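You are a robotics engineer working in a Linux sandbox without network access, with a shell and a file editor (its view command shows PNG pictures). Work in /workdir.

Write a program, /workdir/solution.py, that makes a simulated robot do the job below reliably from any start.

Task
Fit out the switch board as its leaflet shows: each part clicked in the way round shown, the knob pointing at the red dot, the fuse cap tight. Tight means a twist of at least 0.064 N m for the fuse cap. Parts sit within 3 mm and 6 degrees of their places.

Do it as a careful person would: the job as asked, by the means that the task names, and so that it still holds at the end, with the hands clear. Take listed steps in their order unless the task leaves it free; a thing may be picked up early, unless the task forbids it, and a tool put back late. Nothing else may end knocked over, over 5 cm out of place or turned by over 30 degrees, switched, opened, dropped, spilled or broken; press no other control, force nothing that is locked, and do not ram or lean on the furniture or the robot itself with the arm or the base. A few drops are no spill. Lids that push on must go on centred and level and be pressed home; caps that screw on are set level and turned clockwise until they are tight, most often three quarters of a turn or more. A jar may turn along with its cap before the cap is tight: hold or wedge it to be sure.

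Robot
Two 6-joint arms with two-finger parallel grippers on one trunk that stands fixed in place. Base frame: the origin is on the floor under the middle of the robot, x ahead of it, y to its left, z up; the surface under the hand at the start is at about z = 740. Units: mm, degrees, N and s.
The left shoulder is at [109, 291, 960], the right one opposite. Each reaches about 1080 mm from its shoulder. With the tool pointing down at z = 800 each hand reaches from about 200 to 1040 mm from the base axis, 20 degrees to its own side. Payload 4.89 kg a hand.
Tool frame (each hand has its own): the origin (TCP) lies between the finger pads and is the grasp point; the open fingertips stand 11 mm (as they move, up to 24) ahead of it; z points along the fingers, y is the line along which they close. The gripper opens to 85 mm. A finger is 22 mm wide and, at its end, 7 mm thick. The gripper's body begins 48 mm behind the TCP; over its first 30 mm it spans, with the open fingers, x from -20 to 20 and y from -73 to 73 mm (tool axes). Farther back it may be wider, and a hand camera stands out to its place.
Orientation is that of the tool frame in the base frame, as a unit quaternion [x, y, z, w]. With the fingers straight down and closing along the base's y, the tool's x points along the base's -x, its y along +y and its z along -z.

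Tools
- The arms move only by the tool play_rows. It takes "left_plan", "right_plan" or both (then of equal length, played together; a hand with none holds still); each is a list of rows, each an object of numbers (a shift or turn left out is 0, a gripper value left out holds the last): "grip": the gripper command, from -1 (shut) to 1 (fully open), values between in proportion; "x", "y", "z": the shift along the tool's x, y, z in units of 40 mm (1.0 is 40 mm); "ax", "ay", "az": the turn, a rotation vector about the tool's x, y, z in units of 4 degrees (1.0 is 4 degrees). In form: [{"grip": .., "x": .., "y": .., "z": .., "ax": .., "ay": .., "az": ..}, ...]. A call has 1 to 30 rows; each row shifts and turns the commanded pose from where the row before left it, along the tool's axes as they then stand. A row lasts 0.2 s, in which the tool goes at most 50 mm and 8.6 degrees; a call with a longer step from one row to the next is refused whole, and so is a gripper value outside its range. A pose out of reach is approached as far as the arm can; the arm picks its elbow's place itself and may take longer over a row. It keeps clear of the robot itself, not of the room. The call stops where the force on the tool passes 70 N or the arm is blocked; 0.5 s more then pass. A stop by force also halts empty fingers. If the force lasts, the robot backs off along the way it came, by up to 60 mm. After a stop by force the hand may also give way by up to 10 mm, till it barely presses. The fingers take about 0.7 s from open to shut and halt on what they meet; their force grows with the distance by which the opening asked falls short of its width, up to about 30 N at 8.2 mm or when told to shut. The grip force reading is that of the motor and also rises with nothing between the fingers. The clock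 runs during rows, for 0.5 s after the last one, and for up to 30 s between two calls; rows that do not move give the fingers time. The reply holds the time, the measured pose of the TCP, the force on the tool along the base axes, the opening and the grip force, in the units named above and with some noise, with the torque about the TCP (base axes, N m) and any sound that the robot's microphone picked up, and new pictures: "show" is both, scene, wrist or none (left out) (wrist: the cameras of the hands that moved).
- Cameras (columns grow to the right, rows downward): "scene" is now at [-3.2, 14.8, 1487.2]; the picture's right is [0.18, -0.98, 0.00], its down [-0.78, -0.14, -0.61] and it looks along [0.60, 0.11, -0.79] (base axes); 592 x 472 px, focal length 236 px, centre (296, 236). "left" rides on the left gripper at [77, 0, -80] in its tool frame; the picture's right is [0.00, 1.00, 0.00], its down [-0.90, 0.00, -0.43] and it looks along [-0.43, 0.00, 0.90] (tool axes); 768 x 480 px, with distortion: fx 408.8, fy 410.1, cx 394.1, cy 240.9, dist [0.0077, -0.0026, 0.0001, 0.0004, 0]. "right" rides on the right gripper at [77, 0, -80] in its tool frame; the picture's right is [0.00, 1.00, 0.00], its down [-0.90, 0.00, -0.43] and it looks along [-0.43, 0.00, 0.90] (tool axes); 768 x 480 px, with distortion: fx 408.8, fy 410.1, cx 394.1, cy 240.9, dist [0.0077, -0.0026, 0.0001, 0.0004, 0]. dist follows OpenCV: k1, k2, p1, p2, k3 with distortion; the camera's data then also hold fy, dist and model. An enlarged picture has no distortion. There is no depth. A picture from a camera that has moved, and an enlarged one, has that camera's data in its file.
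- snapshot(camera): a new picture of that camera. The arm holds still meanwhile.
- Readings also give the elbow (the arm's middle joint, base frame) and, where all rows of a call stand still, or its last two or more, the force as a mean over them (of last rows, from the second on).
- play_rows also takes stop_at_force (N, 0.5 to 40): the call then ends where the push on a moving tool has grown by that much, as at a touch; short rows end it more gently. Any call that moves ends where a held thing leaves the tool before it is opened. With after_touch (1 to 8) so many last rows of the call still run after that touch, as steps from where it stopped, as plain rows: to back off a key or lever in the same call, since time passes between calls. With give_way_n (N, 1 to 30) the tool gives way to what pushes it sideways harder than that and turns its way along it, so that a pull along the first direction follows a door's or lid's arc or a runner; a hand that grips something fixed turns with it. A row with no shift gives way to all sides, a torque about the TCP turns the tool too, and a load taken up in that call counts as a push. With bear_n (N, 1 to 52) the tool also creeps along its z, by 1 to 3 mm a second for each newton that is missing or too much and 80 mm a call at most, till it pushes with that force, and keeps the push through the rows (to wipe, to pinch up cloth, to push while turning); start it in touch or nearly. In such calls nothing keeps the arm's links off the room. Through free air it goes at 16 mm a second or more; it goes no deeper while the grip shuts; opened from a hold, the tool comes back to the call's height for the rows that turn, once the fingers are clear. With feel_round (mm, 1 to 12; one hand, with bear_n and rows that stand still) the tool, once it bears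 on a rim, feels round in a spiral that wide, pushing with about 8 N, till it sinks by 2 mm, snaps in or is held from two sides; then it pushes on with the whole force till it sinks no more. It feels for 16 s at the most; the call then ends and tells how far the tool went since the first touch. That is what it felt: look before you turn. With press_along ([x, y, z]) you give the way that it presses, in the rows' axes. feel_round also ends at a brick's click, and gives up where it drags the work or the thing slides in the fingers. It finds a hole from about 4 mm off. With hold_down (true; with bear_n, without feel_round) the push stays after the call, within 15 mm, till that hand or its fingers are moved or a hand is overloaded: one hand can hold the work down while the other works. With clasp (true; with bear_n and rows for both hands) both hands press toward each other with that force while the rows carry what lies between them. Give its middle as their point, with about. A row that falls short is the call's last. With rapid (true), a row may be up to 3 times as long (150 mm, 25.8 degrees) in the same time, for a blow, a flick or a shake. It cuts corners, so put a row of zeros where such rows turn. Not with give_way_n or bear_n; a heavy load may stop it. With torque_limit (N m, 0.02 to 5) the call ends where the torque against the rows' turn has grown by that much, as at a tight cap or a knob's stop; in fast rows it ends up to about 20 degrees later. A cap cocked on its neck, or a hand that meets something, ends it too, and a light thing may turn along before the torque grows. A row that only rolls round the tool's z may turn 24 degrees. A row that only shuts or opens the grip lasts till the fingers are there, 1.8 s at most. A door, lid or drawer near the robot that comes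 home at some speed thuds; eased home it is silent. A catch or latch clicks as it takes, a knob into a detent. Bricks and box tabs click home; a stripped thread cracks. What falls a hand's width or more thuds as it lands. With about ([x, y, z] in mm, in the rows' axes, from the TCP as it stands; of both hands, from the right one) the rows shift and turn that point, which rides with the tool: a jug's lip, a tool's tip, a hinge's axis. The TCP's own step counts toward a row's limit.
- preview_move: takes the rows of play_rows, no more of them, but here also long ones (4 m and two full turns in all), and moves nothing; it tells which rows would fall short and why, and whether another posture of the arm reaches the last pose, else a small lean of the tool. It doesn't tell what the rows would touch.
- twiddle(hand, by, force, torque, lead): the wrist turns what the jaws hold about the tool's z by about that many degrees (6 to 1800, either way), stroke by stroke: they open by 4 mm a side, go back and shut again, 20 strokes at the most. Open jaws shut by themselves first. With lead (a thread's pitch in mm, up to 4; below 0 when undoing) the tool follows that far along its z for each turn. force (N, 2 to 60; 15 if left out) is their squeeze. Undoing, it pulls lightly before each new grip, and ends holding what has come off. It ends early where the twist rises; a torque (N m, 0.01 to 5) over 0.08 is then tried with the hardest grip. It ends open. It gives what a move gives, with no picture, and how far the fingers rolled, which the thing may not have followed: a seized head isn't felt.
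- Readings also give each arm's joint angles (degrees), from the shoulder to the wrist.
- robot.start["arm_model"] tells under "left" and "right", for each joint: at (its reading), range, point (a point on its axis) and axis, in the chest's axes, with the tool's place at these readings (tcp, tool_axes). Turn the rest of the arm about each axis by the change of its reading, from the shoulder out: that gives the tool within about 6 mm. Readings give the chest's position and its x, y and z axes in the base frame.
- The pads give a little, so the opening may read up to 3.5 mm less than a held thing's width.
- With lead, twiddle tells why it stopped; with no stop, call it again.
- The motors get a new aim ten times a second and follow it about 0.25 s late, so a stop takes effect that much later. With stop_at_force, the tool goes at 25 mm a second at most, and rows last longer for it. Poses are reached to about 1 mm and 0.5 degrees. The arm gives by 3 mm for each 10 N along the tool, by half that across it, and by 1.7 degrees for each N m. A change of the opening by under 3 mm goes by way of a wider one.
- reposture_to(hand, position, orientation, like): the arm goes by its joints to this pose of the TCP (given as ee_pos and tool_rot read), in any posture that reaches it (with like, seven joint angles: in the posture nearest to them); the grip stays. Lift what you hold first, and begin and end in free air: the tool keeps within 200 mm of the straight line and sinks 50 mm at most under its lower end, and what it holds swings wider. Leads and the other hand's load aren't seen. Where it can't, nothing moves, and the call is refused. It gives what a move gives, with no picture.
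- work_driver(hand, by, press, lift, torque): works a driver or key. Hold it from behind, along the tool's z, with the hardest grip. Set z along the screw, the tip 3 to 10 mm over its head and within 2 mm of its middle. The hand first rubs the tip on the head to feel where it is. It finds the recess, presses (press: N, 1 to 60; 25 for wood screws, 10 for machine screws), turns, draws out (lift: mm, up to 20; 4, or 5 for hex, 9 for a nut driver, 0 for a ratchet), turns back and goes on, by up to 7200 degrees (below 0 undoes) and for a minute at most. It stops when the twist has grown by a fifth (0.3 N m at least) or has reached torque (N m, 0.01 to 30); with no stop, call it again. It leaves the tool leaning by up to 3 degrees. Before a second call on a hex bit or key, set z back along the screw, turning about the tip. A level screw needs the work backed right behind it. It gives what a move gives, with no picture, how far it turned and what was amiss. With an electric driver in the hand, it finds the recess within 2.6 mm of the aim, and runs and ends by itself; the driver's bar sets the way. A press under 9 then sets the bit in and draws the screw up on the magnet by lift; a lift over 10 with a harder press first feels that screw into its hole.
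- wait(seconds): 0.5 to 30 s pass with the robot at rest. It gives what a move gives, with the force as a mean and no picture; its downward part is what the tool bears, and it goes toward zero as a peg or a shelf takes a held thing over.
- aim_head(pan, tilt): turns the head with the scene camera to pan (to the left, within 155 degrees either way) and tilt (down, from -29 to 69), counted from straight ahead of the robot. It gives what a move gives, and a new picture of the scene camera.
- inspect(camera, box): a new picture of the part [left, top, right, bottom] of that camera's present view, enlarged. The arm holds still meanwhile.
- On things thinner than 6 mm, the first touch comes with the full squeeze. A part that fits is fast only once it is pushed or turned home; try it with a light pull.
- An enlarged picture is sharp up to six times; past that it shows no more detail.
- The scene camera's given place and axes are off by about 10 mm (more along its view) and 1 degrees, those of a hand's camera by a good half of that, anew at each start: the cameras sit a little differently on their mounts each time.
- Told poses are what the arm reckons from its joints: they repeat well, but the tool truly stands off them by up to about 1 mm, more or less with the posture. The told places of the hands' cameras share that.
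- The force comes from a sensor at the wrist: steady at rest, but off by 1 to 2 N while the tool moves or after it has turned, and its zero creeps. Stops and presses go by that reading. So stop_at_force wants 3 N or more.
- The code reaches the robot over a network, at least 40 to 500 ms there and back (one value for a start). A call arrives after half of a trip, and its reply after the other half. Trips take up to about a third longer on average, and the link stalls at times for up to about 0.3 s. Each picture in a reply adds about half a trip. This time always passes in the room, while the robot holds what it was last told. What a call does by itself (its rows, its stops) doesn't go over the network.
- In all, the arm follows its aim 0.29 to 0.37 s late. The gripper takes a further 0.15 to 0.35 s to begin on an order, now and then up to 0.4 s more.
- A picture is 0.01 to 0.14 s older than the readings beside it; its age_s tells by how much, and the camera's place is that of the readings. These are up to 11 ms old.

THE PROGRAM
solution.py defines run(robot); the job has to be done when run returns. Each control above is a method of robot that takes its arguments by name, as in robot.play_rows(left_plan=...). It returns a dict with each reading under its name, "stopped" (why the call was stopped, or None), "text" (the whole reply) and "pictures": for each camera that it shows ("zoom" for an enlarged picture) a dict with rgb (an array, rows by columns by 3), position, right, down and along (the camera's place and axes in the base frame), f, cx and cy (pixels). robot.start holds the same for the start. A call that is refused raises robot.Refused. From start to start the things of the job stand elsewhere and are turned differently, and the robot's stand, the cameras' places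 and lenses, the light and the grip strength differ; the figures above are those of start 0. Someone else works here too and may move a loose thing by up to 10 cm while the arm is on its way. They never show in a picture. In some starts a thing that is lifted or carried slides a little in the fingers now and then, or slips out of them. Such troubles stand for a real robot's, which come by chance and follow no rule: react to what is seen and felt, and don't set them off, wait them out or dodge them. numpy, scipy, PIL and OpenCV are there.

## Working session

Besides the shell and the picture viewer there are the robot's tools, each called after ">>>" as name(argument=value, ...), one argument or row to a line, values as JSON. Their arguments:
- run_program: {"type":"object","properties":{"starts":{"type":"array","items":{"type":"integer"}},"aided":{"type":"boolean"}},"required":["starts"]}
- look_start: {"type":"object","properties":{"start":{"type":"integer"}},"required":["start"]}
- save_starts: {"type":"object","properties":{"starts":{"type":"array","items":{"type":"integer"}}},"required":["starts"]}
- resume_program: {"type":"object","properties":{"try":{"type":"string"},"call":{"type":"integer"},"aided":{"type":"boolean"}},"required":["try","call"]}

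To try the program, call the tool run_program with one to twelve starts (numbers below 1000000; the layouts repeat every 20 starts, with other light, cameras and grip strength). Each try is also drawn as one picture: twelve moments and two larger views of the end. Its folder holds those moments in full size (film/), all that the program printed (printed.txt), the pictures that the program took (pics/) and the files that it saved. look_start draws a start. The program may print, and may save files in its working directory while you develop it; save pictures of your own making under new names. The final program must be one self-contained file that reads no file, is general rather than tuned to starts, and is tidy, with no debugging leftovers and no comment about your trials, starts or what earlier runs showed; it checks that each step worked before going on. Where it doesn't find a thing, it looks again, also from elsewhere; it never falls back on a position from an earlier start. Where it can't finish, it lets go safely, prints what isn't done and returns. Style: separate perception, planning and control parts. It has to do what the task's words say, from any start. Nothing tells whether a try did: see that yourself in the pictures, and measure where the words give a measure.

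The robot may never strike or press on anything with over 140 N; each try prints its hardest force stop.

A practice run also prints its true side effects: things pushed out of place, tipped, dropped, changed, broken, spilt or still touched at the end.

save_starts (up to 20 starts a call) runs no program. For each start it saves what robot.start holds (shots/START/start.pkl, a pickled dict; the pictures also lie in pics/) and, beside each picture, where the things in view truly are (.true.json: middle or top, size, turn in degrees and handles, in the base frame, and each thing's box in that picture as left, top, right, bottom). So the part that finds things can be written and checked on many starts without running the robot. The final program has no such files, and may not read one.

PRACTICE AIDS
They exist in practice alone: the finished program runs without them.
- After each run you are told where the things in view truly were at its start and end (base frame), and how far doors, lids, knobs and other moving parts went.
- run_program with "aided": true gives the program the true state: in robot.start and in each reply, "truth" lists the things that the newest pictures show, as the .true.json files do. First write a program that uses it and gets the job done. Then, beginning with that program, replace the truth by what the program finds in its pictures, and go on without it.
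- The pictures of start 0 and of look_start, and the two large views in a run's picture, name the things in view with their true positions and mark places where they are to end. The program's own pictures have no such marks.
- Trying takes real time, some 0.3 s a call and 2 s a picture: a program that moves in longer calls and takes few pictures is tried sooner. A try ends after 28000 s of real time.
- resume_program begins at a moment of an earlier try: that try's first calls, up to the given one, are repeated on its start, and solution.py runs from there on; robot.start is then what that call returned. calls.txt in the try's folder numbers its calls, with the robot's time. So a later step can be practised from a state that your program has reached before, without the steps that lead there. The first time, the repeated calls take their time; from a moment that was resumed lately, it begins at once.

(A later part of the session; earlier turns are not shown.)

```bash
cd /workdir && cat dev/src/30_perception.py | head -330
```

```text
# =============================================================================
# Perception
# =============================================================================


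class Camera:
    """What is learnt of a hand and its camera."""

    def __init__(self):
        self.level = np.eye(4)      # from the poses that the arm tells to those over the table
        self.mount = np.eye(4)      # the camera's error on its mount
        self.balance = np.ones(3)   # against its colour cast


class View:
    """An undistorted picture of a hand camera."""

    def __init__(self, picture, camera, tool, opening):
        self.camera, self.told_tool, self.fingers = camera, tool, finger_solids(opening)
        self.told = shift(*picture["position"])
        axes = np.array([picture["right"], picture["down"], picture["along"]]).T
        self.told[:3, :3] = Rotation.from_matrix(axes).as_matrix()
        self.focal = picture["f"]
        self.centre = np.array([picture["cx"], picture["cy"]]) - 0.5
        self.image = cv2.GaussianBlur(np.asarray(picture["rgb"], np.float32), (0, 0), 0.7)
        self.size = np.array(self.image.shape[1::-1])
        grain = np.median(np.linalg.norm(self.image[::4, 2:] - self.image[::4, :-2], axis=2)) / 2
        self.faint = max(2.0, 2.5 * grain)      # the slope of an edge that is just made out
        self.covers = []                        # things that may hide others
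        self._edgels = None

    @property
    def pose(self):
        return self.camera.level @ self.told @ self.camera.mount

    @property
    def tool(self):
        return self.camera.level @ self.told_tool

    @property
    def eye(self):
        return self.pose[:3, 3]

    def project(self, points):
        pose = self.pose
        local = (points - pose[:3, 3]) @ pose[:3, :3]
        return self.centre + self.focal * local[..., :2] / np.maximum(local[..., 2:], 1.0)

    def on_level(self, pixels, height):
        """The points at a given height that lie behind some pixels."""
        rays = np.c_[(pixels - self.centre) / self.focal, np.ones(len(pixels))] @ self.pose[:3, :3].T
        return self.eye + rays * (height - self.eye[2]) / np.minimum(rays[:, 2:], -1e-3)

    def scale(self, point):
        """Pixels to the mm at a point."""
        return self.focal / np.linalg.norm(point - self.eye)

    def sees(self, points, but=None):
        """Which points are in the picture and not hidden, other than by the shape `but`."""
        pixels = self.project(points)
        seen = ((pixels > 3) & (pixels < self.size - 4)).all(1)
        index, back = np.flatnonzero(seen), inverse(self.tool)
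        local, eye = carry(back, points[index]), carry(back, self.eye)
        hidden = [solid.hides(local, eye) for solid in self.fingers]
        hidden += [thing.hides(points[index], self.eye) for thing in self.covers
                   if thing.kind.shape is not but]
        seen[index] = ~np.any(hidden, axis=0)
        return seen

    def colours(self, points):
        return sample(self.image, self.project(points)) * self.camera.balance

    @property
    def edgels(self):
        """The picture's edge pixels: places, tangents and strengths from 0 to 1."""
        if self._edgels is None:
            dx, dy = (cv2.Sobel(self.image, cv2.CV_32F, *order) for order in ((1, 0), (0, 1)))
            v, u = np.nonzero(cv2.Canny(np.int16(4 * dx), np.int16(4 * dy), 14 * self.faint,
                                        28 * self.faint, L2gradient=True))
            dx, dy = dx[v, u] / 8, dy[v, u] / 8
            angle = 0.5 * np.arctan2(2 * (dx * dy).sum(1), (dx * dx - dy * dy).sum(1))
            slope = np.sqrt((dx * dx + dy * dy).sum(1))
            self._edgels = (np.c_[u, v].astype(float), np.c_[-np.sin(angle), np.cos(angle)],
                            slope / (slope + self.faint))
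        return self._edgels


def sample(image, pixels):
    """The image's values at pixels of any array shape."""
    flat = np.float32(pixels).reshape(-1, 2)
    padded = np.zeros((len(flat) // 512 + 1, 512, 2), np.float32)
    padded.reshape(-1, 2)[:len(flat)] = flat
    values = cv2.remap(image, padded, None, cv2.INTER_LINEAR).reshape(-1, image.shape[2])
    return values[:len(flat)].reshape(*pixels.shape[:-1], image.shape[2])


def doubled(tangents):
    """Directions with their angles doubled, so that opposite ones are equal."""
    x, y = np.moveaxis(unit(tangents), -1, 0)
    return np.stack([x * x - y * y, 2 * x * y], axis=-1)


def splat(cells, tangents, weights, size):
    """A two-channel image of oriented strokes."""
    index = np.round(cells).astype(int)
    inside = ((index >= 0) & (index < size)).all(1)
    flat = index[inside, 1] * size[0] + index[inside, 0]
    values = (doubled(tangents) * weights[:, None])[inside]
    channels = [np.bincount(flat, values[:, c], size[0] * size[1]) for c in (0, 1)]
    return np.float32(np.stack(channels, -1)).reshape(size[1], size[0], 2)


def ridges(strokes, width):
    """Strokes blurred to ridges whose crests are 1 at the most."""
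    blurred = cv2.GaussianBlur(strokes, (0, 0), width) * np.float32(width * np.sqrt(2 * np.pi))
    return blurred / np.maximum(cv2.magnitude(blurred[..., 0], blurred[..., 1]), 1)[..., None]


def visible_outline(shape, pose, view):
    """Points, tangents and lengths of the edges that a view should show of a shape."""
    index = shape.outline(carry(inverse(pose), view.eye))
    index = index[view.sees(carry(pose, shape.points[index]), but=shape)]
    return carry(pose, shape.points[index]), shape.tangents[index] @ pose[:3, :3].T, shape.lengths[index]


def match_edges(view, points, tangents, reach):
    """The picture's edges within `reach` mm of the points: pixels, normals and strengths."""
    pixels = view.project(points)
    along = unit(view.project(points + 0.1 * tangents) - pixels)
    normals = along[:, ::-1] * [-1, 1]
    half = max(1.5, reach * view.scale(points.mean(0)))
    offsets = np.arange(-np.ceil(half) - 1, np.ceil(half) + 1.1, 0.5)
    lines = pixels[:, None] + offsets[:, None] * normals[:, None]
    profile = sum(sample(view.image, lines + side * along[:, None]) for side in (-1.2, 0, 1.2)) / 3
    slope = np.linalg.norm(profile[:, 2:] - profile[:, :-2], axis=2)
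    before, here, after = slope[:, :-2], slope[:, 1:-1], slope[:, 2:]
    strength = np.where((here >= before) & (here > after), here ** 2 / (here ** 2 + view.faint ** 2), 0)
    merit = strength * here ** 0.3 * np.exp(-0.8 * (offsets[2:-2] / half) ** 2)
    best = (np.arange(len(points)), merit.argmax(1))
    bend = np.minimum(before - 2 * here + after, -1e-6)
    found = offsets[2:-2][best[1]] + 0.25 * np.clip(((before - after) / bend)[best], -1, 1)
    return pixels + found[:, None] * normals, normals, strength[best]


def fit(shape, pose, views, freedom, reaches, axes=None):
    """Draws a shape's pose onto the edges in the views.

    `freedom` tells how far it may be off along and about the three axes of
    `axes`, by default those of the base through the shape's middle.
    """
    axes = shift(*carry(pose, shape.middle)) if axes is None else axes
    local, step = inverse(axes) @ pose, np.zeros(6)
    stiffness = np.diag(1 / np.square(freedom))
    for reach in reaches:
        rows, gaps, weights, blurs = [], [], [], []
        for view in views:
            points, tangents, lengths = visible_outline(shape, pose, view)
            if len(points) < 8:
                continue
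            pixels, normals, strengths = match_edges(view, points, tangents, reach)
            across = unit(np.cross(tangents, points - view.eye))
            base = view.project(points)
            gain = ((view.project(points + across) - base) * normals).sum(1)
            gaps.append(((pixels - base) * normals).sum(1) / np.where(np.abs(gain) < 0.05, 1, gain))
            across = across @ axes[:3, :3]
            levers = carry(inverse(axes), points) - step[:3]
            rows.append(np.c_[across, np.radians(np.cross(levers, across))])
            blur = max(0.12, 0.4 / view.scale(points.mean(0)))
            weights.append(strengths * lengths / 10 / blur ** 2)
            blurs.append(np.full(len(points), max(blur, reach / 4)))
        if not rows:
            break
        rows, gaps, weights, blurs = map(np.concatenate, (rows, gaps, weights, blurs))
        change = np.zeros(6)
        for slack in (3, 1.5, 1, 1):
            weighted = rows.T * weights / (1 + ((gaps - rows @ change) / (slack * blurs)) ** 2)
            change = np.linalg.solve(weighted @ rows + stiffness, weighted @ gaps - stiffness @ step)
        step += change
        pose = axes @ motion(step) @ local
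    return pose


def scan(shape, pose, views, steps, tolerance, axes=None):
    """The pose, of those that lie `steps` off the given one, that has most edges under it."""
    axes = shift(*carry(pose, shape.middle)) if axes is None else axes
    moves = np.tile(np.eye(4), (len(steps), 1, 1))
    moves[:, :3, :3] = Rotation.from_rotvec(steps[:, 3:], degrees=True).as_matrix()
    moves[:, :3, 3] = steps[:, :3]
    moves = axes @ moves @ inverse(axes)
    merit = -1e-6 * np.abs(steps).sum(1)
    for view in views:
        points, tangents, lengths = visible_outline(shape, pose, view)
        if len(points) < 8:
            continue
        every = slice(None, None, len(points) // 100 + 1)
        edges = ridges(splat(*view.edgels, view.size), max(1.0, tolerance * view.scale(points.mean(0))))
        for batch in np.array_split(np.arange(len(steps)), len(steps) // 2000 + 1):
            turns = moves[batch, :3, :3].transpose(0, 2, 1)
            moved = points[every] @ turns + moves[batch, None, :3, 3]
            pixels = view.project(moved)
            directions = doubled(view.project(moved + tangents[every] @ turns) - pixels)
            merit[batch] += (sample(edges, pixels) * directions).sum(2) @ lengths[every] * every.step
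    return moves[merit.argmax()] @ pose


def lattice(**spans):
    """All steps (x, y, z, rx, ry, rz) within the spans, each given as (limit, stride)."""
    ranges = [spans.get(name, (0, 1)) for name in ("x", "y", "z", "rx", "ry", "rz")]
    grids = [np.arange(-(limit // stride), limit // stride + 1) * stride for limit, stride in ranges]
    return np.stack(np.meshgrid(*grids), -1).reshape(-1, 6).astype(float)


def support(shape, pose, views, slack=0.5):
    """The share of a shape's expected edges that the views bear out."""
    found, expected = 0.0, 10.0
    for view in views:
        points, tangents, lengths = visible_outline(shape, pose, view)
        if len(points) >= 8:
            pixels, _, strengths = match_edges(view, points, tangents, slack)
            gaps = np.linalg.norm(pixels - view.project(points), axis=1)
            width = max(1.0, slack * view.scale(points.mean(0)))
            found += (lengths * strengths / (1 + (gaps / width) ** 4)).sum()
            expected += lengths.sum()
    return found / expected


def tint(colours):
    """Lightness and two chroma values, scaled so that 1 is a clear difference."""
    level = colours.mean(-1)
    return np.stack([np.log(level + 20) / 0.4,
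                     (colours[..., 0] - colours[..., 1]) / (level + 40) / 0.25,
                     (colours[..., 1] - colours[..., 2]) / (level + 40) / 0.3], -1)


def visible_spots(shape, pose, view):
    index = shape.surface(carry(inverse(pose), view.eye))
    return index[view.sees(carry(pose, shape.spots[index]), but=shape)]


def rarity(labels):
    """Weights, 1 in all, that let small patches count beside large ones."""
    _, group, counts = np.unique(labels, return_inverse=True, return_counts=True)
    weights = np.maximum(counts[group], 6) ** -0.6
    return weights / weights.sum()


def discord(shape, pose, views):
    """How badly the views' colours disagree with a shape, from 0 to 1, allowing for glare."""
    costs = []
    for view in views:
        index = visible_spots(shape, pose, view)
        if len(index) < 8:
            continue
        upward = np.clip(shape.spot_normals[index] @ pose[2, :3], 0, 1)
        colours = shape.spot_colours[index]
        weights = rarity(colours @ [1, 2, 4] + 0.5 * (upward > 0.7))
        glares = np.array([0, 0.12, 0.25, 0.4])
        lit = colours * (0.62 + 0.38 * upward[:, None])
        expected = lit + (255 - lit) * (glares[:, None] * (upward > 0.7))[..., None]
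        gaps = tint(view.colours(carry(pose, shape.spots[index]))) - tint(expected)
        gaps[..., 0] -= np.clip(np.median(gaps[..., 0], axis=1, keepdims=True), -1.3, 0.6)
        squares = (gaps ** 2).sum(-1)
        costs.append(((squares / (1 + squares)) @ weights + 0.1 * glares).min())
    return np.mean(costs) if costs else 1.0


PLAIN = 0.5     # the likeness of a top that has no pattern, or is not seen


def likeness(shape, pose, views):
    """How well the pattern on a shape's top correlates with the views."""
    values = []
    for view in views:
        index = visible_spots(shape, pose, view)
        index = index[shape.spot_normals[index, 2] > 0.9]
        colours = shape.spot_colours[index]
        if len(index) >= 8 and np.ptp(colours, axis=0).any():
            weights = rarity(colours @ [1, 2, 4])
            expected, seen = (tints - weights @ tints for tints in (
                tint(0.8 * colours + 30), tint(view.colours(carry(pose, shape.spots[index])))))
            values.append(weights @ (expected * seen).sum(1) / np.sqrt(
                weights @ (expected ** 2).sum(1) * (weights @ (seen ** 2).sum(1) + 0.03)))
    return np.mean(values) if values else PLAIN


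def judged(kind, pose, views, slack=0.5):
    """A thing with its score: near 1 where the views show just that, near 0 where they do not."""
    shape = kind.shape
    return Thing(kind, pose, support(shape, pose, views, slack) - 0.8 * discord(shape, pose, views)
                 + 0.6 * (likeness(shape, pose, views) - PLAIN))


def best_views(views, point, count=3, but=None):
    """The views that show the surroundings of a point best."""
    probes = point + np.array([[0, 0, 0], [15, 0, 0], [-15, 0, 0], [0, 15, 0], [0, -15, 0]])
    merits = [view.sees(probes, but).mean() ** 3 * view.scale(point) * unit(view.eye - point)[2]
              for view in views]
    return [views[i] for i in np.argsort(merits)[::-1][:count] if merits[i] > 0.15 * max(merits)]


class Plan:
    """A part of the table as several views show it from above, level by level."""

    def __init__(self, views, low, high, cell):
        self.views, self.low, self.cell = views, np.array(low[:2], float), cell
        self.size = ((np.array(high[:2]) - self.low) / cell).astype(int) + 1
        self._levels = {}

    def points(self, height, stride=1):
        v, u = np.mgrid[:self.size[1]:stride, :self.size[0]:stride]
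        return np.dstack([self.low + np.dstack([u, v]) * self.cell, np.full(u.shape, float(height))])

    def coverage(self, view, height):
        points = self.points(height, 4)
        seen = np.float32(view.sees(points.reshape(-1, 3))).reshape(points.shape[:2])
        return cv2.resize(seen, tuple(self.size))

    def edges(self, height):
        """The views' mean edges on a level; those that truly lie there coincide."""
        height = 3 * round(height / 3)
        if height not in self._levels:
            total, count = 0.0, 0.0
            for view in self.views:
                pixels, tangents, strengths = view.edgels
                start = view.on_level(pixels, height)[:, :2]
                strokes = (view.on_level(pixels + tangents, height)[:, :2] - start) / self.cell
                drawn = splat((start - self.low) / self.cell, strokes,
                              strengths * np.linalg.norm(strokes, axis=1), self.size)
                seen = self.coverage(view, height)[..., None]
                total, count = total + ridges(drawn, 0.8) * seen, count + seen
```

```bash
cd /workdir && cat dev/src/30_perception.py | tail -n +331
```

```text
            self._levels[height] = np.float32(total / np.maximum(count, 1))
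        return self._levels[height]

    def places(self, shape, rest, floor, period, least):
        """Where the top of a shape, lying as `rest`, may be: (merit, pose), best first."""
        index = shape.outline(carry(inverse(rest), [0, 0, 2000]))
        points, tangents = carry(rest, shape.points[index]), shape.tangents[index] @ rest[:3, :3].T
        top = np.abs(points[:, 2] - np.percentile(points[:, 2], 60, method="nearest")) < 7
        points, tangents, lengths = points[top], tangents[top], shape.lengths[index][top]
        half = int(np.linalg.norm(points[:, :2], axis=1).max() / self.cell) + 1
        edges = self.edges(floor + np.median(points[:, 2]))
        padded = np.pad(edges, ((half, half), (half, half), (0, 0)))
        merit, yaws = np.zeros(self.size[::-1], np.float32), np.zeros(self.size[::-1])
        for yaw in np.linspace(0, period, int(np.radians(period) * half / 2) + 1, endpoint=False):
            turn = frame(yaw=yaw)
            pattern = splat(carry(turn, points)[:, :2] / self.cell + half, carry(turn, tangents)[:, :2],
                            lengths / lengths.sum(), (2 * half + 1,) * 2)
            response = cv2.matchTemplate(padded, pattern, cv2.TM_CCORR)
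            yaws[response > merit] = yaw
            merit = np.maximum(merit, response)
        spread = points[:, :2] / np.ptp(points[:, :2], axis=0)
        sides = np.round(bearing(spread.T) / 90).astype(int) % 4

        def all_round(pose):
            found = sample(edges, (carry(pose, points)[:, :2] - self.low) / self.cell)
            agreement = (found * doubled(tangents @ pose[:2, :3].T)).sum(1)
            shares = np.bincount(sides, agreement, 4) / np.maximum(np.bincount(sides, minlength=4), 1)
            return (shares.mean() + shares.min()) / 2

        peaks = np.argwhere((merit == ndimage.maximum_filter(merit, 5)) & (merit > least))
        peaks = sorted(map(tuple, peaks), key=lambda peak: -merit[peak])[:800]
        poses = [frame((*(self.low + np.array([u, v]) * self.cell), floor), yaws[v, u]) for v, u in peaks]
        places = sorted(((all_round(pose), pose @ rest) for pose in poses), key=lambda place: -place[0])
        return [place for place in places if place[0] > least]


FLAT = (20, 20, 0.02, 0.01, 0.01, 20)       # freedoms of a thing that lies flat on a known floor
PROPPED = (20, 20, 6, 5, 5, 20)             # and of one that may lie askew
LIKELY, PLAUSIBLE, SURE = 0.3, 0.42, 0.55   # scores of things
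LOW_FLOOR = TABLE + TRAY_FLOOR / 2          # stands for the table and the trays alike
BOARD_FLOORS = tuple(TABLE + height for height in (20, PANEL_HEIGHT, PANEL_HEIGHT + 10))


def find_large(kind, plan, floor, freedom=FLAT, others=()):
    """The likeliest place, apart from others, of the board, the plate or a tray; or None."""
    shape, found = kind.shape, []
    places = [pose for _, pose in plan.places(shape, resting(shape), floor, 180, 0.05)
              if all(np.linalg.norm(pose[:3, 3] - other.middle) > 150 for other in others)]
    for pose in places[:5]:
        views = best_views(plan.views, carry(pose, shape.middle), 4, but=shape) or plan.views
        for turn in (0,) if 180 in kind.turns else (0, 180):
            fitted = fit(shape, pose @ frame(yaw=turn), views, freedom, (9, 6, 4, 2.5, 1.5))
            found.append(judged(kind, fitted, views, 2))
    return max(found, key=lambda thing: thing.score, default=None)


def find_leaflet(views):
    """The leaflet, which faces the robot from the back of the table."""
    shape, steps = LEAFLET.shape, lattice(x=(70, 7), y=(280, 7), rz=(8, 2))
    found = [scan(shape, frame((x, 0, TABLE), -90), views, steps, 5) for x in (870, 1000, 1130)]
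    found = [fit(shape, pose, views, FLAT, (8, 5, 3)) for pose in found]
    return max((Thing(LEAFLET, pose, support(shape, pose, views, 2)) for pose in found),
               key=lambda thing: thing.score)


def track(thing, views, freedom=FLAT):
    """A large thing drawn onto the views from near its place, scored by its edges."""
    shape = thing.kind.shape
    pose = scan(shape, thing.pose, views[:1], lattice(x=(12, 1.5), y=(12, 1.5), rz=(3, 1.5)), 1.5)
    pose = fit(shape, pose, views, freedom, (2, 1, 0.6, 0.5))
    return Thing(thing.kind, pose, support(shape, pose, views), checked=True)


def resting(shape, pitch=0.0, roll=0.0):
    """The pose of a shape that lies, so turned, on the floor z = 0 over the origin."""
    pose = frame(pitch=pitch, roll=roll) @ shift(*-shape.middle)
    return shift(z=-carry(pose, shape.corners)[:, 2].min()) @ pose


def floor_under(point, fixtures):
    """The height of the topmost fixture at a place."""
    heights = TABLE + np.arange(80)
    column = np.c_[np.tile(point[:2], (len(heights), 1)), heights - 0.5]
    return max([TABLE, *(z for thing in fixtures for z in heights[thing.distance(column) < 0])])


@dataclass(eq=False)
class Family:
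    """Small parts of one outline, and the ways they lie as (pitch, roll, period of yaw)."""
    outline: Shape
    kinds: tuple
    turns: tuple
    ways: tuple


FAMILIES = [
    Family(module("", 2).shape, WIDE, (0, 90, 180, 270), ((0, 0, 90), (85, 0, 360), (180, 0, 90))),
    Family(BLANK.shape, NARROW, (0, 180), ((0, 0, 180), (86.4, 0, 360), (0, 83, 360), (180, 0, 180))),
    Family(CAP.shape, (CAP,), (0,), ((0, 0, 0), (90, 0, 360), (180, 0, 0))),
    Family(Shape(KNOB.shape.solids, KNOB.shape.marks[::2]), (KNOB,), tuple(range(0, 360, 10)),
           ((0, 0, 0), (180, 0, 0), (90, 0, 360))),
    Family(FUSE.shape, (FUSE,), (0,), ((90, 0, 180), (0, 0, 0))),
]
FAMILY = {kind: family for family in FAMILIES for kind in family.kinds}


def identify(family, pose, views, freedom=FLAT):
    """Which of a family lies about at a pose, and just how; None if there is no such outline."""
    pose = scan(family.outline, pose, views, lattice(x=(7, 1), y=(7, 1), rz=(4, 4)), 0.8)
    pose = fit(family.outline, pose, views, freedom, (1.5, 1))
    if support(family.outline, pose, views) < 0.35:
        return None
    options = [(kind, pose @ frame(yaw=turn)) for kind in family.kinds for turn in family.turns
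               if turn == 0 or turn not in kind.turns]
    kind, pose = max(options, key=lambda option: likeness(option[0].shape, option[1], views)
                     - 0.3 * discord(option[0].shape, option[1], views))
    return judged(kind, fit(kind.shape, pose, views, freedom, (1.5, 0.8, 0.5)), views)


def find_in_hand(load, view):
    """A held thing, given and returned in the tool frame, as it may have slid between the pads."""
    shape, axes = load.kind.shape, view.tool @ shift(z=14)
    spin = 4 if load.kind is KNOB else 0.5
    pose = scan(shape, view.tool @ load.pose, [view], lattice(z=(12, 0.5)), 0.6)
    pose = fit(shape, pose, [view], (0.3, 0.3, 3, 0.5, 2, spin), (1.5, 0.8, 0.5), axes)
    return Thing(load.kind, inverse(view.tool) @ pose, support(shape, pose, [view]))


def overlap(a, b):
    return min(a.distance(b.middle), b.distance(a.middle)) < 3 or np.linalg.norm(a.middle - b.middle) < 14


def distinct(things):
    """The things, best first, without those that overlap a better one."""
    kept = []
    for thing in sorted(things, key=lambda thing: -thing.score):
        if not any(overlap(thing, other) for other in kept):
            kept.append(thing)
    return kept


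def find_parts(plan, wanted, fixtures, floors, least):
    """Small parts on the given floors.  Ever rarer ways to lie are tried while any are missing."""
    found = []
    for rank, family, floor in itertools.product(range(4), FAMILIES, floors):
        missing = (sum(kind in family.kinds for kind in wanted)
                   - sum(thing.kind in family.kinds and thing.score > SURE for thing in found))
        if missing <= 0 or rank >= len(family.ways):
            continue
        pitch, roll, period = family.ways[rank]
        rest = resting(family.outline, pitch, roll)
        places = plan.places(family.outline, rest, floor, period, 0.2)
        tries = 4 + 2 * missing
        for _, pose in places:
            middle = carry(pose, family.outline.middle)
            rise = floor_under(middle, fixtures) - floor
            if abs(rise) > 5 or any(thing.score > SURE and thing.distance(middle) < 9 for thing in found):
                continue
            thing = identify(family, shift(z=rise) @ pose, best_views(plan.views, middle + 10 * UP))
            if thing and thing.score > least:
                found = distinct([*found, thing])
            tries -= 1
            if not tries:
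                break
    return found


def bare_places(plan):
    """The points of a coarse plan that have the table's hue all round."""
    points = plan.points(TABLE)
    flat = points.reshape(-1, 3)
    seen = np.array([view.sees(flat) for view in plan.views])
    hues = np.array([tint(view.colours(flat))[:, 1:] for view in plan.views])
    odd = np.linalg.norm(hues - np.median(hues[seen], axis=0), axis=2) > 0.45
    bare = (seen & ~odd).sum(0) > 2 * (seen & odd).sum(0)
    return points[ndimage.binary_erosion(bare.reshape(points.shape[:2]), np.ones((5, 5)))]


def sight_panel(view, panel, span):
    """Points of the bare panel's top and their pixels, found within a span of its place; or None."""
    shape = panel.kind.shape
    if view.sees(carry(panel.pose, shape.points), but=shape).mean() < 0.5:
        return None
    steps = lattice(x=(span, 2), y=(span, 2), z=(span - 4, 5), rz=(span / 8, 1.5))
    pose = fit(shape, scan(shape, panel.pose, [view], steps, 2), [view], (9, 9, 9, 2, 2, 3), (3, 2, 1, 0.6, 0.6))
    points = visible_outline(shape, pose, view)[0]
    points = points[carry(inverse(pose), points)[:, 2] > PANEL_HEIGHT - 1][::4]
    if len(points) < 30 or support(shape, pose, [view]) < 0.65:
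        return None
    return view, carry(inverse(pose), points), view.project(points)


def solve_mount(camera, sightings, panel):
    """Sets a camera's mount so that its sightings agree; gives the panel and the misses in pixels."""
    def placed(x):
        return frame((*(panel.pose[:2, 3] + x[6:8]), TABLE), bearing(panel.pose[:3, 0]) + x[8])

    def misses(x):
        camera.mount = motion(x[:6])
        return [(view.project(carry(placed(x), points)) - pixels).ravel() / np.sqrt(len(points))
                for view, points, pixels in sightings]

    x = least_squares(lambda x: np.concatenate([*misses(x), x[:3] / 16, x[3:6] / 2]), np.zeros(9)).x
    return Thing(panel.kind, placed(x)), [np.linalg.norm(miss) for miss in misses(x)]


def calibrate(camera, views, panel, span):
    """Sets a camera's mount and colour balance from its views of the bare panel.

    Gives the panel, or None where the views do not agree.
    """
    sightings = list(filter(None, (sight_panel(view, panel, span) for view in views)))
    while len(sightings) >= 3:
        placed, misses = solve_mount(camera, sightings, panel)
        if max(misses) < 3:
            bar = carry(placed.pose, [(along, 0, PANEL_HEIGHT) for along in range(-60, 61, 10)])
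            grey = np.median(np.vstack([sample(view.image, view.project(bar[view.sees(bar + UP)]))
                                        for view, _, _ in sightings]), axis=0)
            camera.balance = grey.mean() / grey
            return placed
        del sightings[np.argmax(misses)]
    camera.mount = np.eye(4)
    return None


class Scene:
    """What is believed to stand where."""

    def __init__(self):
        self.board = self.leaflet = None
        self.trays, self.parts, self.bare = [], [], []

    @property
    def area(self):
        """Two corners of the part of the table where things may lie."""
        x, y = self.leaflet.pose[:2, 3]
        return np.array([x - 660, y - 650]), np.array([x + 100, y + 650])

    @property
    def fixtures(self):
        plates = [part for part in self.parts if part.kind is PLATE]
        return [thing for thing in (self.board, self.leaflet, *self.trays, *plates) if thing]

    def obstacles(self, but=None):
        room = [Thing(TABLE_TOP, shift(z=TABLE))]
        if self.leaflet:
            room += [self.leaflet, Thing(WALL, shift(*self.leaflet.pose[:3, 3]))]
        return [thing for thing in (*room, self.board, *self.trays, *self.parts) if thing and thing is not but]

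    def find_board(self, views, kind):
        """Follows the board if it has not moved far, or else looks for it all over the table."""
        for view in views:
            view.covers = []
        near = self.board and best_views(views, self.board.middle)
        board = track(self.board, near) if near else None
        if not board or board.score < 0.45:
            board = find_large(kind, Plan(views, *self.area, 4), TABLE)
        if board and board.score > LIKELY:
            self.board = board

    def find_plate(self, views, floors=(TABLE + 16,)):
        for view in views:
            view.covers = [self.leaflet]
        plan = Plan(views, *self.area, 3)
        plates = [find_large(PLATE, plan, floor, PROPPED, [self.board] if floor < TABLE + PANEL_HEIGHT else [])
                  for floor in floors]
        plates = [plate for plate in plates if plate and plate.score > LIKELY]
        if plates:
            self.parts = [part for part in self.parts if part.kind is not PLATE] + distinct(plates)[:1]

    def find_trays(self, views):
        for view in views:
            view.covers = [thing for thing in self.fixtures if thing not in self.trays]
        plan, plates = Plan(views, *self.area, 3), [part for part in self.parts if part.kind is PLATE]
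        first = find_large(MODULE_TRAY, plan, TABLE, others=[self.board, *plates])
        second = first and find_large(PLATE_TRAY, plan, TABLE, others=[self.board, first])
        self.trays = [tray for tray in (first, second) if tray and tray.score > LIKELY]
        self.bare = bare_places(Plan(views, *self.area, 20))

    def find_parts(self, views, wanted, low, high, floors=(LOW_FLOOR,), least=LIKELY):
        """Replaces the small parts between two corners by those that the views show; gives these."""
        low, high = np.maximum(low, self.area[0]), np.minimum(high, self.area[1])
        for view in views:
            view.covers = self.fixtures
        sought = [kind for kind in wanted if kind is not FUSE or kind is wanted[0]]
        found = find_parts(Plan(views, low - 30, high + 30, 1.5), sought, self.fixtures, floors, least)
        if FUSE in wanted and not any(thing.kind is FUSE for thing in found):
            found += [Thing(FUSE, tray.pose @ FUSE_STAND, SURE) for tray in self.trays if tray.kind is PLATE_TRAY]

        def within(thing):
            return thing.kind is not PLATE and (low <= thing.middle[:2]).all() and (thing.middle[:2] <= high).all()

        found = list(filter(within, found))
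        self.parts = found + [part for part in self.parts if not within(part) and (
            part.kind is PLATE or not any(overlap(part, thing) for thing in found))]
        return found
```

```bash
cd /workdir && cat dev/src/40_planning.py dev/src/50_control.py dev/debug.py
```

```text
# =============================================================================
# Planning
# =============================================================================

LEFT, RIGHT = 1, -1
DOWN = frame(pitch=180)
EYE = np.array([77.0, 0.0, -80.0])          # the hand camera, in the tool frame
GAZE = unit(np.array([-0.55, 0.0, 0.835]))  # the middle of what it sees past the fingers
TRAVEL_HEIGHT = TABLE + 102                 # clear of everything but the leaflet
HOVER = 45.0                                # how far back from a grasp the hand takes its last look
RELEASE = 7.0                               # how much the fingers open to let go


def hand_pose(position, yaw=0.0, pitch=0.0):
    return frame(position, yaw, pitch) @ DOWN


def looking_at(point, yaw=0.0, pitch=0.0, distance=0.0):
    """The tool's pose that has a point in the middle of the view."""
    return hand_pose(point, yaw, pitch) @ shift(*(-EYE - distance * GAZE))


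def rest_pose(side):
    return hand_pose((380, side * 640, TABLE + 260), side * 30)


def survey_poses(side, turn):
    """Poses from which a hand sees its half of the table; they differ from turn to turn."""
    across, yaw = ((0, 0), (60, 25), (-60, -25))[turn % 3]
    return [looking_at((x, side * 280 + y + across, TABLE + 410), yaw, pitch)
            for x, y, pitch in ((610, 160, 17), (760, 110, 0), (720, 0, 17), (500, -20, 17), (390, 90, 17))]


class Posture:
    """How an arm stands, elbow up, when it holds its tool at a pose."""

    def __init__(self, side, tool):
        shoulder, wrist = np.array([60, side * 420, 960]), carry(tool, (0, 0, -242))
        span = np.linalg.norm((wrist - shoulder)[:2])
        self.heading = bearing(wrist - shoulder) + side * np.degrees(np.arcsin(min(1, 133.9 / span)))
        ahead = np.array([np.cos(np.radians(self.heading)), np.sin(np.radians(self.heading)), 0])
        across = np.cross(UP, ahead)
        link = unit(np.cross(tool[:3, 2], across))
        inner = wrist - 100 * link
        self.roll = bearing([-link @ tool[:3, 0], -link @ tool[:3, 1]])
        self.joints = np.array([wrist, inner, inner + side * 65 * across, inner + side * 130 * across])
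        # How far it is from being stretched out, folded up, at the trunk or at the other arm.
        self.spare = min(817 - np.linalg.norm(inner + side * 133.9 * across - shoulder),
                         (inner - shoulder) @ ahead - 140, self.joints[:, 0].min() - 180,
                         10 * (side * self.heading + 58))
        self.cramped = tool[2, 2] > -0.6 and 55 < self.roll < 135     # the camera at the forearm

    @property
    def easy(self):
        return self.spare > 10 and abs(self.roll) < 168 and not self.cramped


@functools.lru_cache(maxsize=None)
def hand_hull(opening):
    """Balls (x, y, z, radius) that cover the fingers, the gripper and its camera."""
    balls = [(80, y, -100, 25) for y in (-10, 10)] + [(-42, 0, z, 25) for z in (-98, -115)]
    balls += [(0, 0, z, 45) for z in (-115, -150, -185)] + [(0, y, -72, 27) for y in range(-50, 51, 25)]
    for solid, spacing in zip(finger_solids(opening), itertools.cycle((3.5, 4, 9, 12))):
        back, front = solid.rings
        ring = np.vstack([front, *(along_edge(a, b, spacing) for a, b in zip(front, np.roll(front, 1, 0)))])
        for z in np.arange(front[0, 2], back[0, 2], -1.5 * spacing):
            balls += [(x, y, z, 0) for x, y, _ in ring]
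    return np.array(balls, float)


def swept_balls(side, tool, opening, load=None):
    """The centres and radii of balls round the wrist, the hand and what it holds."""
    balls = hand_hull(round(opening))
    if load:
        balls = np.vstack([balls, np.pad(carry(load.pose, load.kind.shape.points[::8]), ((0, 0), (0, 1)))])
    joints = Posture(side, tool).joints
    return np.vstack([carry(tool, balls[:, :3]), joints]), np.r_[balls[:, 3], np.full(len(joints), 65)]


def clearance(centres, radii, things, enough=20.0):
    """The least gap between some balls and the things, as far as it is under `enough`."""
    least = enough
    for thing in things:
        near = np.linalg.norm(centres - thing.middle, axis=1) < thing.kind.shape.radius + radii + least
        if near.any():
            least = min(least, (thing.distance(centres[near]) - radii[near]).min())
    return least


def raised(side, tool, opening, load=None, extra=0.0):
    """A pose lifted until the hand and its load are at the height of travel."""
    centres, radii = swept_balls(side, tool, opening, load)
    return shift(z=max(0, TRAVEL_HEIGHT + extra - (centres[:, 2] - radii).min())) @ tool


def straight_way(side, start, goal, stride):
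    """Poses, a row apart, on a straight line; the tool rolls the way that its joint allows."""
    ends = []
    for pose in (start, goal):
        lean = unit(np.cross(-UP, pose[:3, 2])) * angle_between(-UP, pose[:3, 2])
        posture = Posture(side, pose)
        about = posture.heading + posture.roll
        yaw = bearing(-(motion(np.r_[0, 0, 0, -lean]) @ pose)[:3, 0])
        ends.append(np.r_[pose[:3, 3], lean, about + wrap(yaw - about)])
    change = ends[1] - ends[0]
    count = int(max(np.linalg.norm(change[:3]) / stride, (np.linalg.norm(change[3:6]) + abs(change[6])) / 8)) + 1
    return [motion(x[:6]) @ frame(yaw=x[6]) @ DOWN for x in np.linspace(*ends, count + 1)[1:]]


def plan_route(side, start, goal, opening, load, obstacles):
    """Poses that lead up, across and down to a goal, round the leaflet; None if there is no way."""
    for extra, back in sorted(itertools.product((0, 50, 120, 200), (0, 120, 240)), key=sum):
        stops = [raised(side, pose, opening, load, extra) for pose in (start, goal)]
        if back:
            limit = max(stop[0, 3] for stop in stops) - back
            stops[1:1] = [shift(x=min(0, limit - stop[0, 3])) @ stop for stop in stops]
        across = [pose for a, b in zip(stops, stops[1:]) for pose in straight_way(side, a, b, 45)]
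        gaps = [clearance(*swept_balls(side, pose, opening, load), obstacles) for pose in (stops[0], *across)]
        if min(gaps) >= min(12, gaps[0], gaps[-1]) - 1 and all(Posture(side, pose).spare > -5 for pose in across):
            up, down = (straight_way(side, a, b, 35) if apart(a, b)[0] > 0 else []
                        for a, b in ((start, stops[0]), (stops[-1], goal)))
            return up + across + down
    return None


def viewpoints(side, point, distance, obstacles):
    """Up to three poses, well apart, from which a hand sees a point."""
    poses = []
    heading = Posture(side, hand_pose(point)).heading / 2
    for yaw, pitch in ((-70, 20), (0, -12), (70, 20)):
        options = [looking_at(point, heading + yaw * share, pitch - lean, distance)
                   for lean in (0, 12, 24) for share in (1, 0.6)]
        poses += [pose for pose in options if Posture(side, pose).easy
                  and clearance(*swept_balls(side, pose, 85), obstacles, 30) >= 30][:1]
    return poses


@functools.lru_cache(maxsize=None)
def grasps(kind):
    """The sides from which a thing can be held: their grips, and the tool's poses in its frame."""
    ways = [(grip, hand_pose(grip.point, yaw, pitch) @ shift(z=-fingertip_reach(grip.width)))
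            for grip in kind.grips for yaw in grip.yaws for pitch in range(-180, 180, 15)]
    return [grip for grip, _ in ways], np.array([hold for _, hold in ways])


def grip_offsets(grip):
    """The (cost, shift of the tool, room between the fingers) of a grip's variants, best first."""
    return sorted(((0.35 * (grip.depths[0] - depth + abs(aside)) + price, shift(aside, 0, depth), room)
                   for depth in grip.depths for aside in (0, 4, -4, 8, -8)
                   for room, price in ((12, 0), (6, 0.7))), key=lambda offset: offset[0])


def leaning_cost(ups):
    """The cost of a tool's lean, from where "up" lies in its own axes."""
    tilt = np.degrees(np.arccos(np.clip(-ups[..., 2], -1, 1)))
    return np.where(tilt < 65, tilt / 15 + (tilt / 30) ** 2 + 8 * np.abs(ups[..., 1]), np.inf)


def rolling_cost(a, b):
    return abs(a.roll - b.roll) / 250 + max(0, abs(b.roll) - 130) / 60


def approachable(side, tool, obstacles):
    """Whether the arm and the gripper's body, if not the fingers, get to about a pose."""
    hover = tool @ shift(z=-HOVER)
    if not all(Posture(side, pose).easy for pose in (tool, hover, shift(z=50) @ hover)):
        return False
    centres, radii = swept_balls(side, tool, 0)
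    return clearance(centres[radii > 0], radii[radii > 0], obstacles, 1) > -5


def crowding_cost(side, tool, openings, obstacles):
    """The cost of working at a pose with the fingers between two openings; infinite if it can't be."""
    balls = [swept_balls(side, tool, openings[0]), swept_balls(side, tool, openings[1]),
             swept_balls(side, tool @ shift(z=-HOVER), openings[1])]
    centres, radii = map(np.concatenate, zip(*balls))
    if clearance(centres, radii, obstacles, 1) < 0.6:
        return np.inf
    return 0.8 * (4 - clearance(centres + 2.5 * UP, radii, obstacles, 4))


@dataclass
class Transfer:
    """How a hand takes a thing, and where it will stand when the thing is at its goal."""
    cost: float
    side: int
    width: float
    opening: float
    hold: np.ndarray        # the tool's pose in the frame of the thing, once the fingers are shut
    pick: np.ndarray
    place: np.ndarray


def plan_placing(side, tool, hold, width, goals, obstacles, bound=np.inf):
    """The cost and the tool's pose for the easiest of some goals of a held thing."""
    places = goals @ hold
    costs = leaning_cost(places[:, 2, :3]) + np.linalg.norm(places[:, :3, 0] - tool[:3, 0], axis=1) / 50
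    distances = np.linalg.norm(places[:, :3, 3] - tool[:3, 3], axis=1)
    costs += (distances - distances.min()) / 500
    best, start = (np.inf, None), Posture(side, tool)
    for i in np.argsort(costs)[:min(150, (costs < bound).sum())]:
        cost = costs[i] + rolling_cost(start, Posture(side, places[i]))
        if cost < bound - 0.2 and approachable(side, places[i], obstacles):
            cost += crowding_cost(side, places[i], (width, width + RELEASE), obstacles)
            if cost < bound:
                best, bound = (cost, places[i]), cost
    return best


def plan_transfer(thing, goals, hands, obstacles, bound=25.0):
    """The easiest way for a hand, of {side: pose}, to bring a thing to one of the goals; or None.

    Where it must, the hand comes aslant, and the thing squares itself as the fingers shut.
    """
    grips, holds = grasps(thing.kind)
    placing = leaning_cost(np.unique(goals[:, 2, :3].round(2), axis=0) @ holds[:, :3, :3]).min(1)
    ways = {side: np.linalg.norm(pose[:3, 3] - thing.middle) / 500 - side * thing.middle[1] / 400
            for side, pose in hands.items()}
    options = []
    for slant, side in itertools.product((0, 12, -12), hands):
        picks = thing.pose @ holds @ motion((0, 0, 0, slant, 0, 0), (0, 0, 22))
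        costs = (leaning_cost(picks[:, 2, :3]) + [grip.cost for grip in grips] + abs(slant) / 4
                 + ways[side] - min(ways.values()))
        start = Posture(side, hands[side])
        options += [(costs[i] + rolling_cost(start, Posture(side, picks[i])), side, i, picks[i])
                    for i in np.flatnonzero(costs + placing < bound)]
    best, effort = None, 2500
    for base, side, i, pick in sorted(options, key=lambda option: option[0] + placing[option[2]]):
        if base + placing[i] > bound - 0.2 or effort < 0:
            break
        width = grips[i].width
        for price, offset, room in grip_offsets(grips[i]) if approachable(side, pick, obstacles) else ():
            if base + price + placing[i] > bound - 0.2:
                break
            cost = base + price + crowding_cost(side, pick @ offset, (width, width + room), obstacles)
            effort -= 1 if best is None else 10
            if cost + placing[i] < bound:
                effort -= 10
                rest, place = plan_placing(side, pick, holds[i] @ offset, width, goals, obstacles, bound - cost)
                if place is not None:
                    bound = cost + rest
                    best = Transfer(bound, side, width, width + room, holds[i] @ offset, pick @ offset, place)
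    return best


def seats(step, board, height):
    """The poses, all alike, of a step's part at a height above its seat."""
    return np.array([board.pose @ step.seat @ frame((0, 0, height), turn) for turn in step.kind.turns])


def resting_places(kind, scene, pitch=0.0):
    """Poses in which a thing may be put down on roomy places of the bare table."""
    spots, things = [], [thing for thing in scene.obstacles() if thing.kind is not TABLE_TOP]
    points = np.array([point for point in scene.bare if point[0] > scene.area[0][0] + 70
                       and any(Posture(side, hand_pose(point + 100 * UP)).spare > 60 for side in (LEFT, RIGHT))])
    room = np.min([thing.distance(points + 8 * UP) for thing in things], axis=0)
    merit = np.minimum(room - kind.shape.radius, 60) - np.abs(points[:, 1]) / 10
    for i in np.argsort(-merit):
        if room[i] > kind.shape.radius + 10 and all(np.linalg.norm(points[i] - spot) > 50 for spot in spots):
            spots.append(points[i])
    spins = kind.grips[0].yaws if pitch else (0,)
    rest = resting(kind.shape, pitch)
    return np.array([frame(spot, yaw) @ rest @ frame(yaw=spin)
                     for spot in spots[:10] for yaw in range(0, 360, 30) for spin in spins])
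# =============================================================================
# Control
# =============================================================================

WIDE_OPEN = 85.0


class Setback(Exception):
    """Something did not go as planned, and calls for a new look."""


class Arm:
    """An arm with its gripper and its camera."""

    def __init__(self, robot, side, sounds):
        self.robot, self.side, self.sounds = robot, side, sounds
        self.name = "left" if side == LEFT else "right"
        self.camera = Camera()
        self.reply = robot.start
        self.load = None        # what it holds, in the tool frame
        self.width = 0.0        # and how wide that is
        self.squeezing = False
        picture = robot.start["pictures"][self.name]
        self.first_view = View(picture, self.camera, self.told, self.opening)

    @property
    def told(self):
        pose = shift(*self.reply[f"{self.name}_ee_pos"])
        pose[:3, :3] = Rotation.from_quat(self.reply[f"{self.name}_tool_rot"]).as_matrix()
        return pose

    @property
    def pose(self):
        return self.camera.level @ self.told

    @property
    def opening(self):
        return self.reply[f"{self.name}_opening"]

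    @property
    def yaw(self):
        return bearing(-self.pose[:3, 0])

    @property
    def fingertips(self):
        return carry(self.pose, (0, 0, fingertip_reach(self.opening)))

    @property
    def held(self):
        return self.load and self.load.moved(self.pose)

    def note(self, reply):
        self.reply = reply
        for line in reply["text"].splitlines():
            if line.startswith("heard"):
                self.sounds += re.findall("snap|pop|crack", line)
        if self.load and abs(self.opening - self.width) > 4:
            name, self.width = self.load.kind.name, self.opening
            self.load = self.load.moved(shift(z=12)) if self.opening > 3 else None
            raise Setback(f"the {name} slipped from the grip")

    def call(self, tool, **arguments):
        try:
            return getattr(self.robot, tool)(**arguments)
        except self.robot.Refused as refusal:
            raise Setback(f"{tool} was refused: {refusal}") from refusal

    def play(self, rows, **options):
        """Plays rows; gives the reason why they were stopped, or None."""
        for first in range(0, len(rows), 30):
            self.note(self.call("play_rows", **{f"{self.name}_plan": rows[first:first + 30]}, **options))
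            if self.reply["stopped"]:
                break
        return self.reply["stopped"]

    def rows(self, poses):
        rows = []
        for before, after in zip([self.pose, *poses], poses):
            step = inverse(before) @ after
            values = np.r_[step[:3, 3] / 40, turn_of(step) / 4]
            rows.append(dict(zip(("x", "y", "z", "ax", "ay", "az"), values.tolist())))
        return rows

    def follow(self, poses, opening=None):
        """Goes through free air; tells whether it got to the end."""
        rows = self.rows(poses) + [{}]
        if opening is not None:
            rows[len(rows) // 3]["grip"] = grip_command(opening)
        stopped = self.play(rows)
        if stopped and "left the tool" not in stopped:
            raise Setback(f"the {self.name} arm was {stopped}")
        return not stopped

    def move(self, goal, stride=20.0):
        """Goes straight to a pose that is near."""
        for _ in range(3):
            if self.follow(straight_way(self.side, self.pose, goal, stride)):
                return
        raise Setback(f"the {self.name} arm keeps stopping")

    def feel(self, goal, force, stride=2.5):
        """Goes toward a pose until it meets a force; tells whether it met one."""
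        poses = straight_way(self.side, self.pose, goal, stride)
        return bool(self.play(self.rows(poses), stop_at_force=force))

    def rub(self):
        """Leans on what the tool touches and circles outward, so that a part on a rim drops in."""
        turns = np.linspace(0.3, 2.3, 28)
        self.play(self.rows([shift(*carry(frame(yaw=360 * turn), (min(7, 6 * turn), 0, -3))) @ self.pose
                             for turn in turns]))

    def back_off(self, distance):
        self.move(self.pose @ shift(z=-distance))

    def open_to(self, opening):
        self.squeezing = opening == 0
        self.play([{"grip": grip_command(opening)}])

    def grasp(self, thing, width):
        """Shuts the fingers on a thing, which they centre and square between them."""
        self.open_to(0)
        if abs(self.opening - width) > 2.5:
            raise Setback(f"the fingers shut to {self.opening} mm on the {thing.kind.name}")
        self.load, self.width = thing, self.opening

    def release(self):
        self.load = None
        self.open_to(self.opening + RELEASE)

    def screw(self, torque, lead):
        """Turns what is between the fingers clockwise; gives the angle, and whether it met the torque."""
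        self.open_to(0)
        self.note(self.call("twiddle", hand=self.name, by=720, force=20, torque=torque, lead=lead))
        return abs(self.reply["fingers rolled"]), "torque asked" in (self.reply["stopped"] or "")

    def holds_twist(self, torque):
        """Whether what is between the fingers withstands a clockwise torque within a few degrees."""
        self.open_to(0)
        stopped = self.play([{"az": 0.3}] * 8, torque_limit=torque)
        self.release()
        return "torque" in (stopped or "")

    def look(self, thing=None):
        """A view of everything ahead, or enlarged round a thing."""
        first = self.first_view
        size, middle = first.size, first.size / 2
        if thing:
            point = carry(first.tool @ inverse(self.pose), thing.middle)
            zoom = np.clip(size[1] / first.scale(point) / (2 * thing.kind.shape.radius + 30), 1, 4)
            size = size / zoom
            middle = np.clip(first.project(point), size / 2, first.size - size / 2)
        box = np.round(np.r_[middle - size / 2, middle + size / 2]).astype(int).tolist()
        picture = self.call("inspect", camera=self.name, box=box)["pictures"]["zoom"]
        return View(picture, self.camera, self.told, self.opening)


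def grip_command(opening):
    return float(np.clip(2 * opening / WIDE_OPEN - 1, -1, 1))


# ---- development logging
import pickle as _pk, time as _time, io as _io, traceback as _tb
np.set_printoptions(precision=1,suppress=True,linewidth=250)
_G={'t':0,'n':0,'truth':[],'views':0,'depth':0,'rec':0}
_LOG=open('log.txt','w')
def _log(*a): print(f"{_G['n']:4d} {_G['t']:6.1f}",*a,file=_LOG,flush=True)
def _d(x):
    if isinstance(x,Thing): return f'<{x.kind.name} {x.pose[:3,3].round(1)} y{bearing(x.pose[:3,1])-90:.1f} t{x.tilt:.1f} s{x.score:.2f}>'
    if isinstance(x,np.ndarray) and x.shape==(4,4): return f'[{x[:3,3].round(1)} y{wrap(bearing(x[:3,1])-90):.1f} t{angle_between(x[:3,2],-UP):.1f}]'
    if isinstance(x,Transfer): return f'T(c{x.cost:.1f} s{x.side} w{x.width} o{x.opening} {_d(x.pick)} {_d(x.place)})'
    if isinstance(x,(list,tuple)): return '('+' '.join(map(_d,x))+')'
    if isinstance(x,View): return f'v{getattr(x,"idx","?")}'
    if isinstance(x,Arm): return x.name[0].upper()
    if isinstance(x,Step): return x.kind.name
    if isinstance(x,Kind): return x.name
    if isinstance(x,float): return f'{x:.2f}'
    if isinstance(x,(int,str,bool,type(None),np.ndarray)): return str(x)
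    return ''
class _P(_pk.Pickler):
    def persistent_id(s,o):
        if isinstance(o,Kind):
            if o.name=='mounting panel': return 'board_after(%d)'%[n for n in range(_G['job'].done,-1,-1) if board_after(n) is o][0]
            return [k for k,v in globals().items() if v is o][0]
        if isinstance(o,Family): return 'FAMILIES[%d]'%FAMILIES.index(o)
        if isinstance(o,Step): return 'STEPS[%d]'%STEPS.index(o)
        if isinstance(o,Thing): return ('thing',o.kind,o.pose,o.score,o.checked)
        if isinstance(o,Camera): return ('camera',dict(o.__dict__))
        if isinstance(o,Scene): return ('scene',dict(o.__dict__))
        if isinstance(o,View): return ('view',o.idx,dict(o.camera.__dict__),list(o.covers))
def _rec(name,args):
    _G['rec']+=1
    with open(f'rec_{_G["rec"]:03d}_{name}.pkl','wb') as f: _P(f).dump(args)
    return f'#{_G["rec"]}'
def _truth(t,tool=None):
    if not isinstance(t,Thing): return ''
    m=t.middle if tool is None else t.moved(tool).middle
    T=[g for g in _G['truth'] if 'size' in g and (max(g['size'])>100)==(t.kind.shape.radius>60)]
    if not T: return ''
    g=min(T,key=lambda g:np.linalg.norm(m-g['centre'])+50*(t.kind.name not in g['name']))
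    return f"TRUE {g['name']} d{(m-g['centre']).round(1)} y{g['yaw']} t{g['tilt']}"
def _wrap(owner,name,rec=False,post=None,top=False,pre=False):
    f=owner[name] if isinstance(owner,dict) else getattr(owner,name)
    def g(*a,**k):
        if top and _G['depth']: return f(*a,**k)
        tag=_rec(name,(a,k)) if rec else ''
        if pre: _log('>>',name,_d(a))
        t0=_time.process_time(); _G['depth']+=rec
        try: r=f(*a,**k)
        finally: _G['depth']-=rec
        dt=_time.process_time()-t0
        if not pre: _log(name,tag,_d(a) if name not in ('find_parts','plan_transfer') else '','->',_d(r),post(a,r) if post else '',f'cpu{dt:.1f}' if dt>1 else '')
        return r
    if isinstance(owner,dict): owner[name]=g
    else: setattr(owner,name,g)
class _R:
    def __init__(s,r): s.r=r; s.start=r.start; s.Refused=r.Refused
    def __getattr__(s,n):
        def f(**k):
            r=getattr(s.r,n)(**k); _G['n']+=1; _G['t']=r.get('time_s',_G['t'])
            if n=='inspect': _G['truth']=r.get('truth') or []; _G['pic']=r['pictures']['zoom']
            ex=[l[:150] for l in r['text'].split('\n') if not l.startswith(('time_s','left_','right_','chest','head pan','left joints','right joints','truth')) and 'as much as was asked' not in l]
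            if ex and n!='inspect': _log('   !',n,ex)
            return r
        return f
_look=Arm.look
def _look2(s,*a,**k):
    v=_look(s,*a,**k); _G['views']+=1; v.idx=_G['views']; p=dict(_G['pic']); p['rgb']=cv2.imencode('.jpg',np.asarray(p['rgb'],np.uint8),[1,98,cv2.IMWRITE_JPEG_SAMPLING_FACTOR,cv2.IMWRITE_JPEG_SAMPLING_FACTOR_444])[1]
    _pk.dump((p,s.told,s.opening,_G['truth']),open(f'view_{v.idx:03d}.pkl','wb')); return v
Arm.look=_look2
_si=Setback.__init__
def _si2(s,*a): _si(s,*a); _log('SETBACK',*a)
Setback.__init__=_si2
_g=globals()
def _have(o,n): return n in o if isinstance(o,dict) else hasattr(o,n)
for _o,_n,_k in [(_g,'identify',dict(rec=True,top=True,post=lambda a,r:_truth(r))),(_g,'recognise',dict(rec=True,top=True,post=lambda a,r:_truth(r))),(_g,'track',dict(rec=True,top=True,post=lambda a,r:_truth(r))),
    (_g,'find_in_seat',dict(rec=True,top=True,post=lambda a,r:_truth(r))),
    (_g,'find_in_hand',dict(rec=True,post=lambda a,r:f'slid {r.middle-a[0].middle} {turn_of(r.pose@inverse(a[0].pose))} '+_truth(r,a[1].tool))),
    (_g,'calibrate',dict(rec=True,post=lambda a,r:f'{a[0].mount[:3,3]} {turn_of(a[0].mount)} lev {a[0].level[2,3]:.1f}')),
    (Scene,'find_trays',dict(rec=True,post=lambda a,r:_d(a[0].fixtures))),(Scene,'find_parts',dict(rec=True,post=lambda a,r:_d(a[0].parts))),
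    (Job,'plan',{}),(Job,'press',{}),(Job,'check_pointer',{}),(Job,'inspect',dict(pre=True)),(Scene,'find_plate',dict(rec=True,post=lambda a,r:_d([p for p in a[0].parts if p.kind is PLATE]))),(Scene,'find_board',dict(rec=True,post=lambda a,r:_d(a[0].board))),(Job,'aim',{}),(Job,'fit_part',dict(pre=True)),(Job,'recover',dict(pre=True)),(Job,'put_down',dict(pre=True)),
    (Arm,'screw',{}),(Arm,'holds_twist',{}),(Arm,'rub',{}),(Arm,'grasp',dict(post=lambda a,r:a[0].opening)),
    (Arm,'feel',dict(post=lambda a,r:f'at {(a[0].pose[:3,3]-a[1][:3,3]).round(1)} {turn_of(a[0].pose@inverse(a[1]))} F{a[0].reply[a[0].name+"_contact_force"]}'))]:
    if _have(_o,_n): _wrap(_o,_n,**_k)
_ji=Job.__init__
def _ji2(s,r): _G['job']=s; _ji(s,r)
Job.__init__=_ji2
_run=run
def run(robot):
    try: _run(_R(robot))
    except Exception: _log(_tb.format_exc()); print('CRASH',_tb.format_exc()[-300:])
    _log('END',_G['job'].done,_G['job'].sounds.count('snap'),_G['job'].sounds.count('pop'),f'cpu {_time.process_time():.0f}')
```

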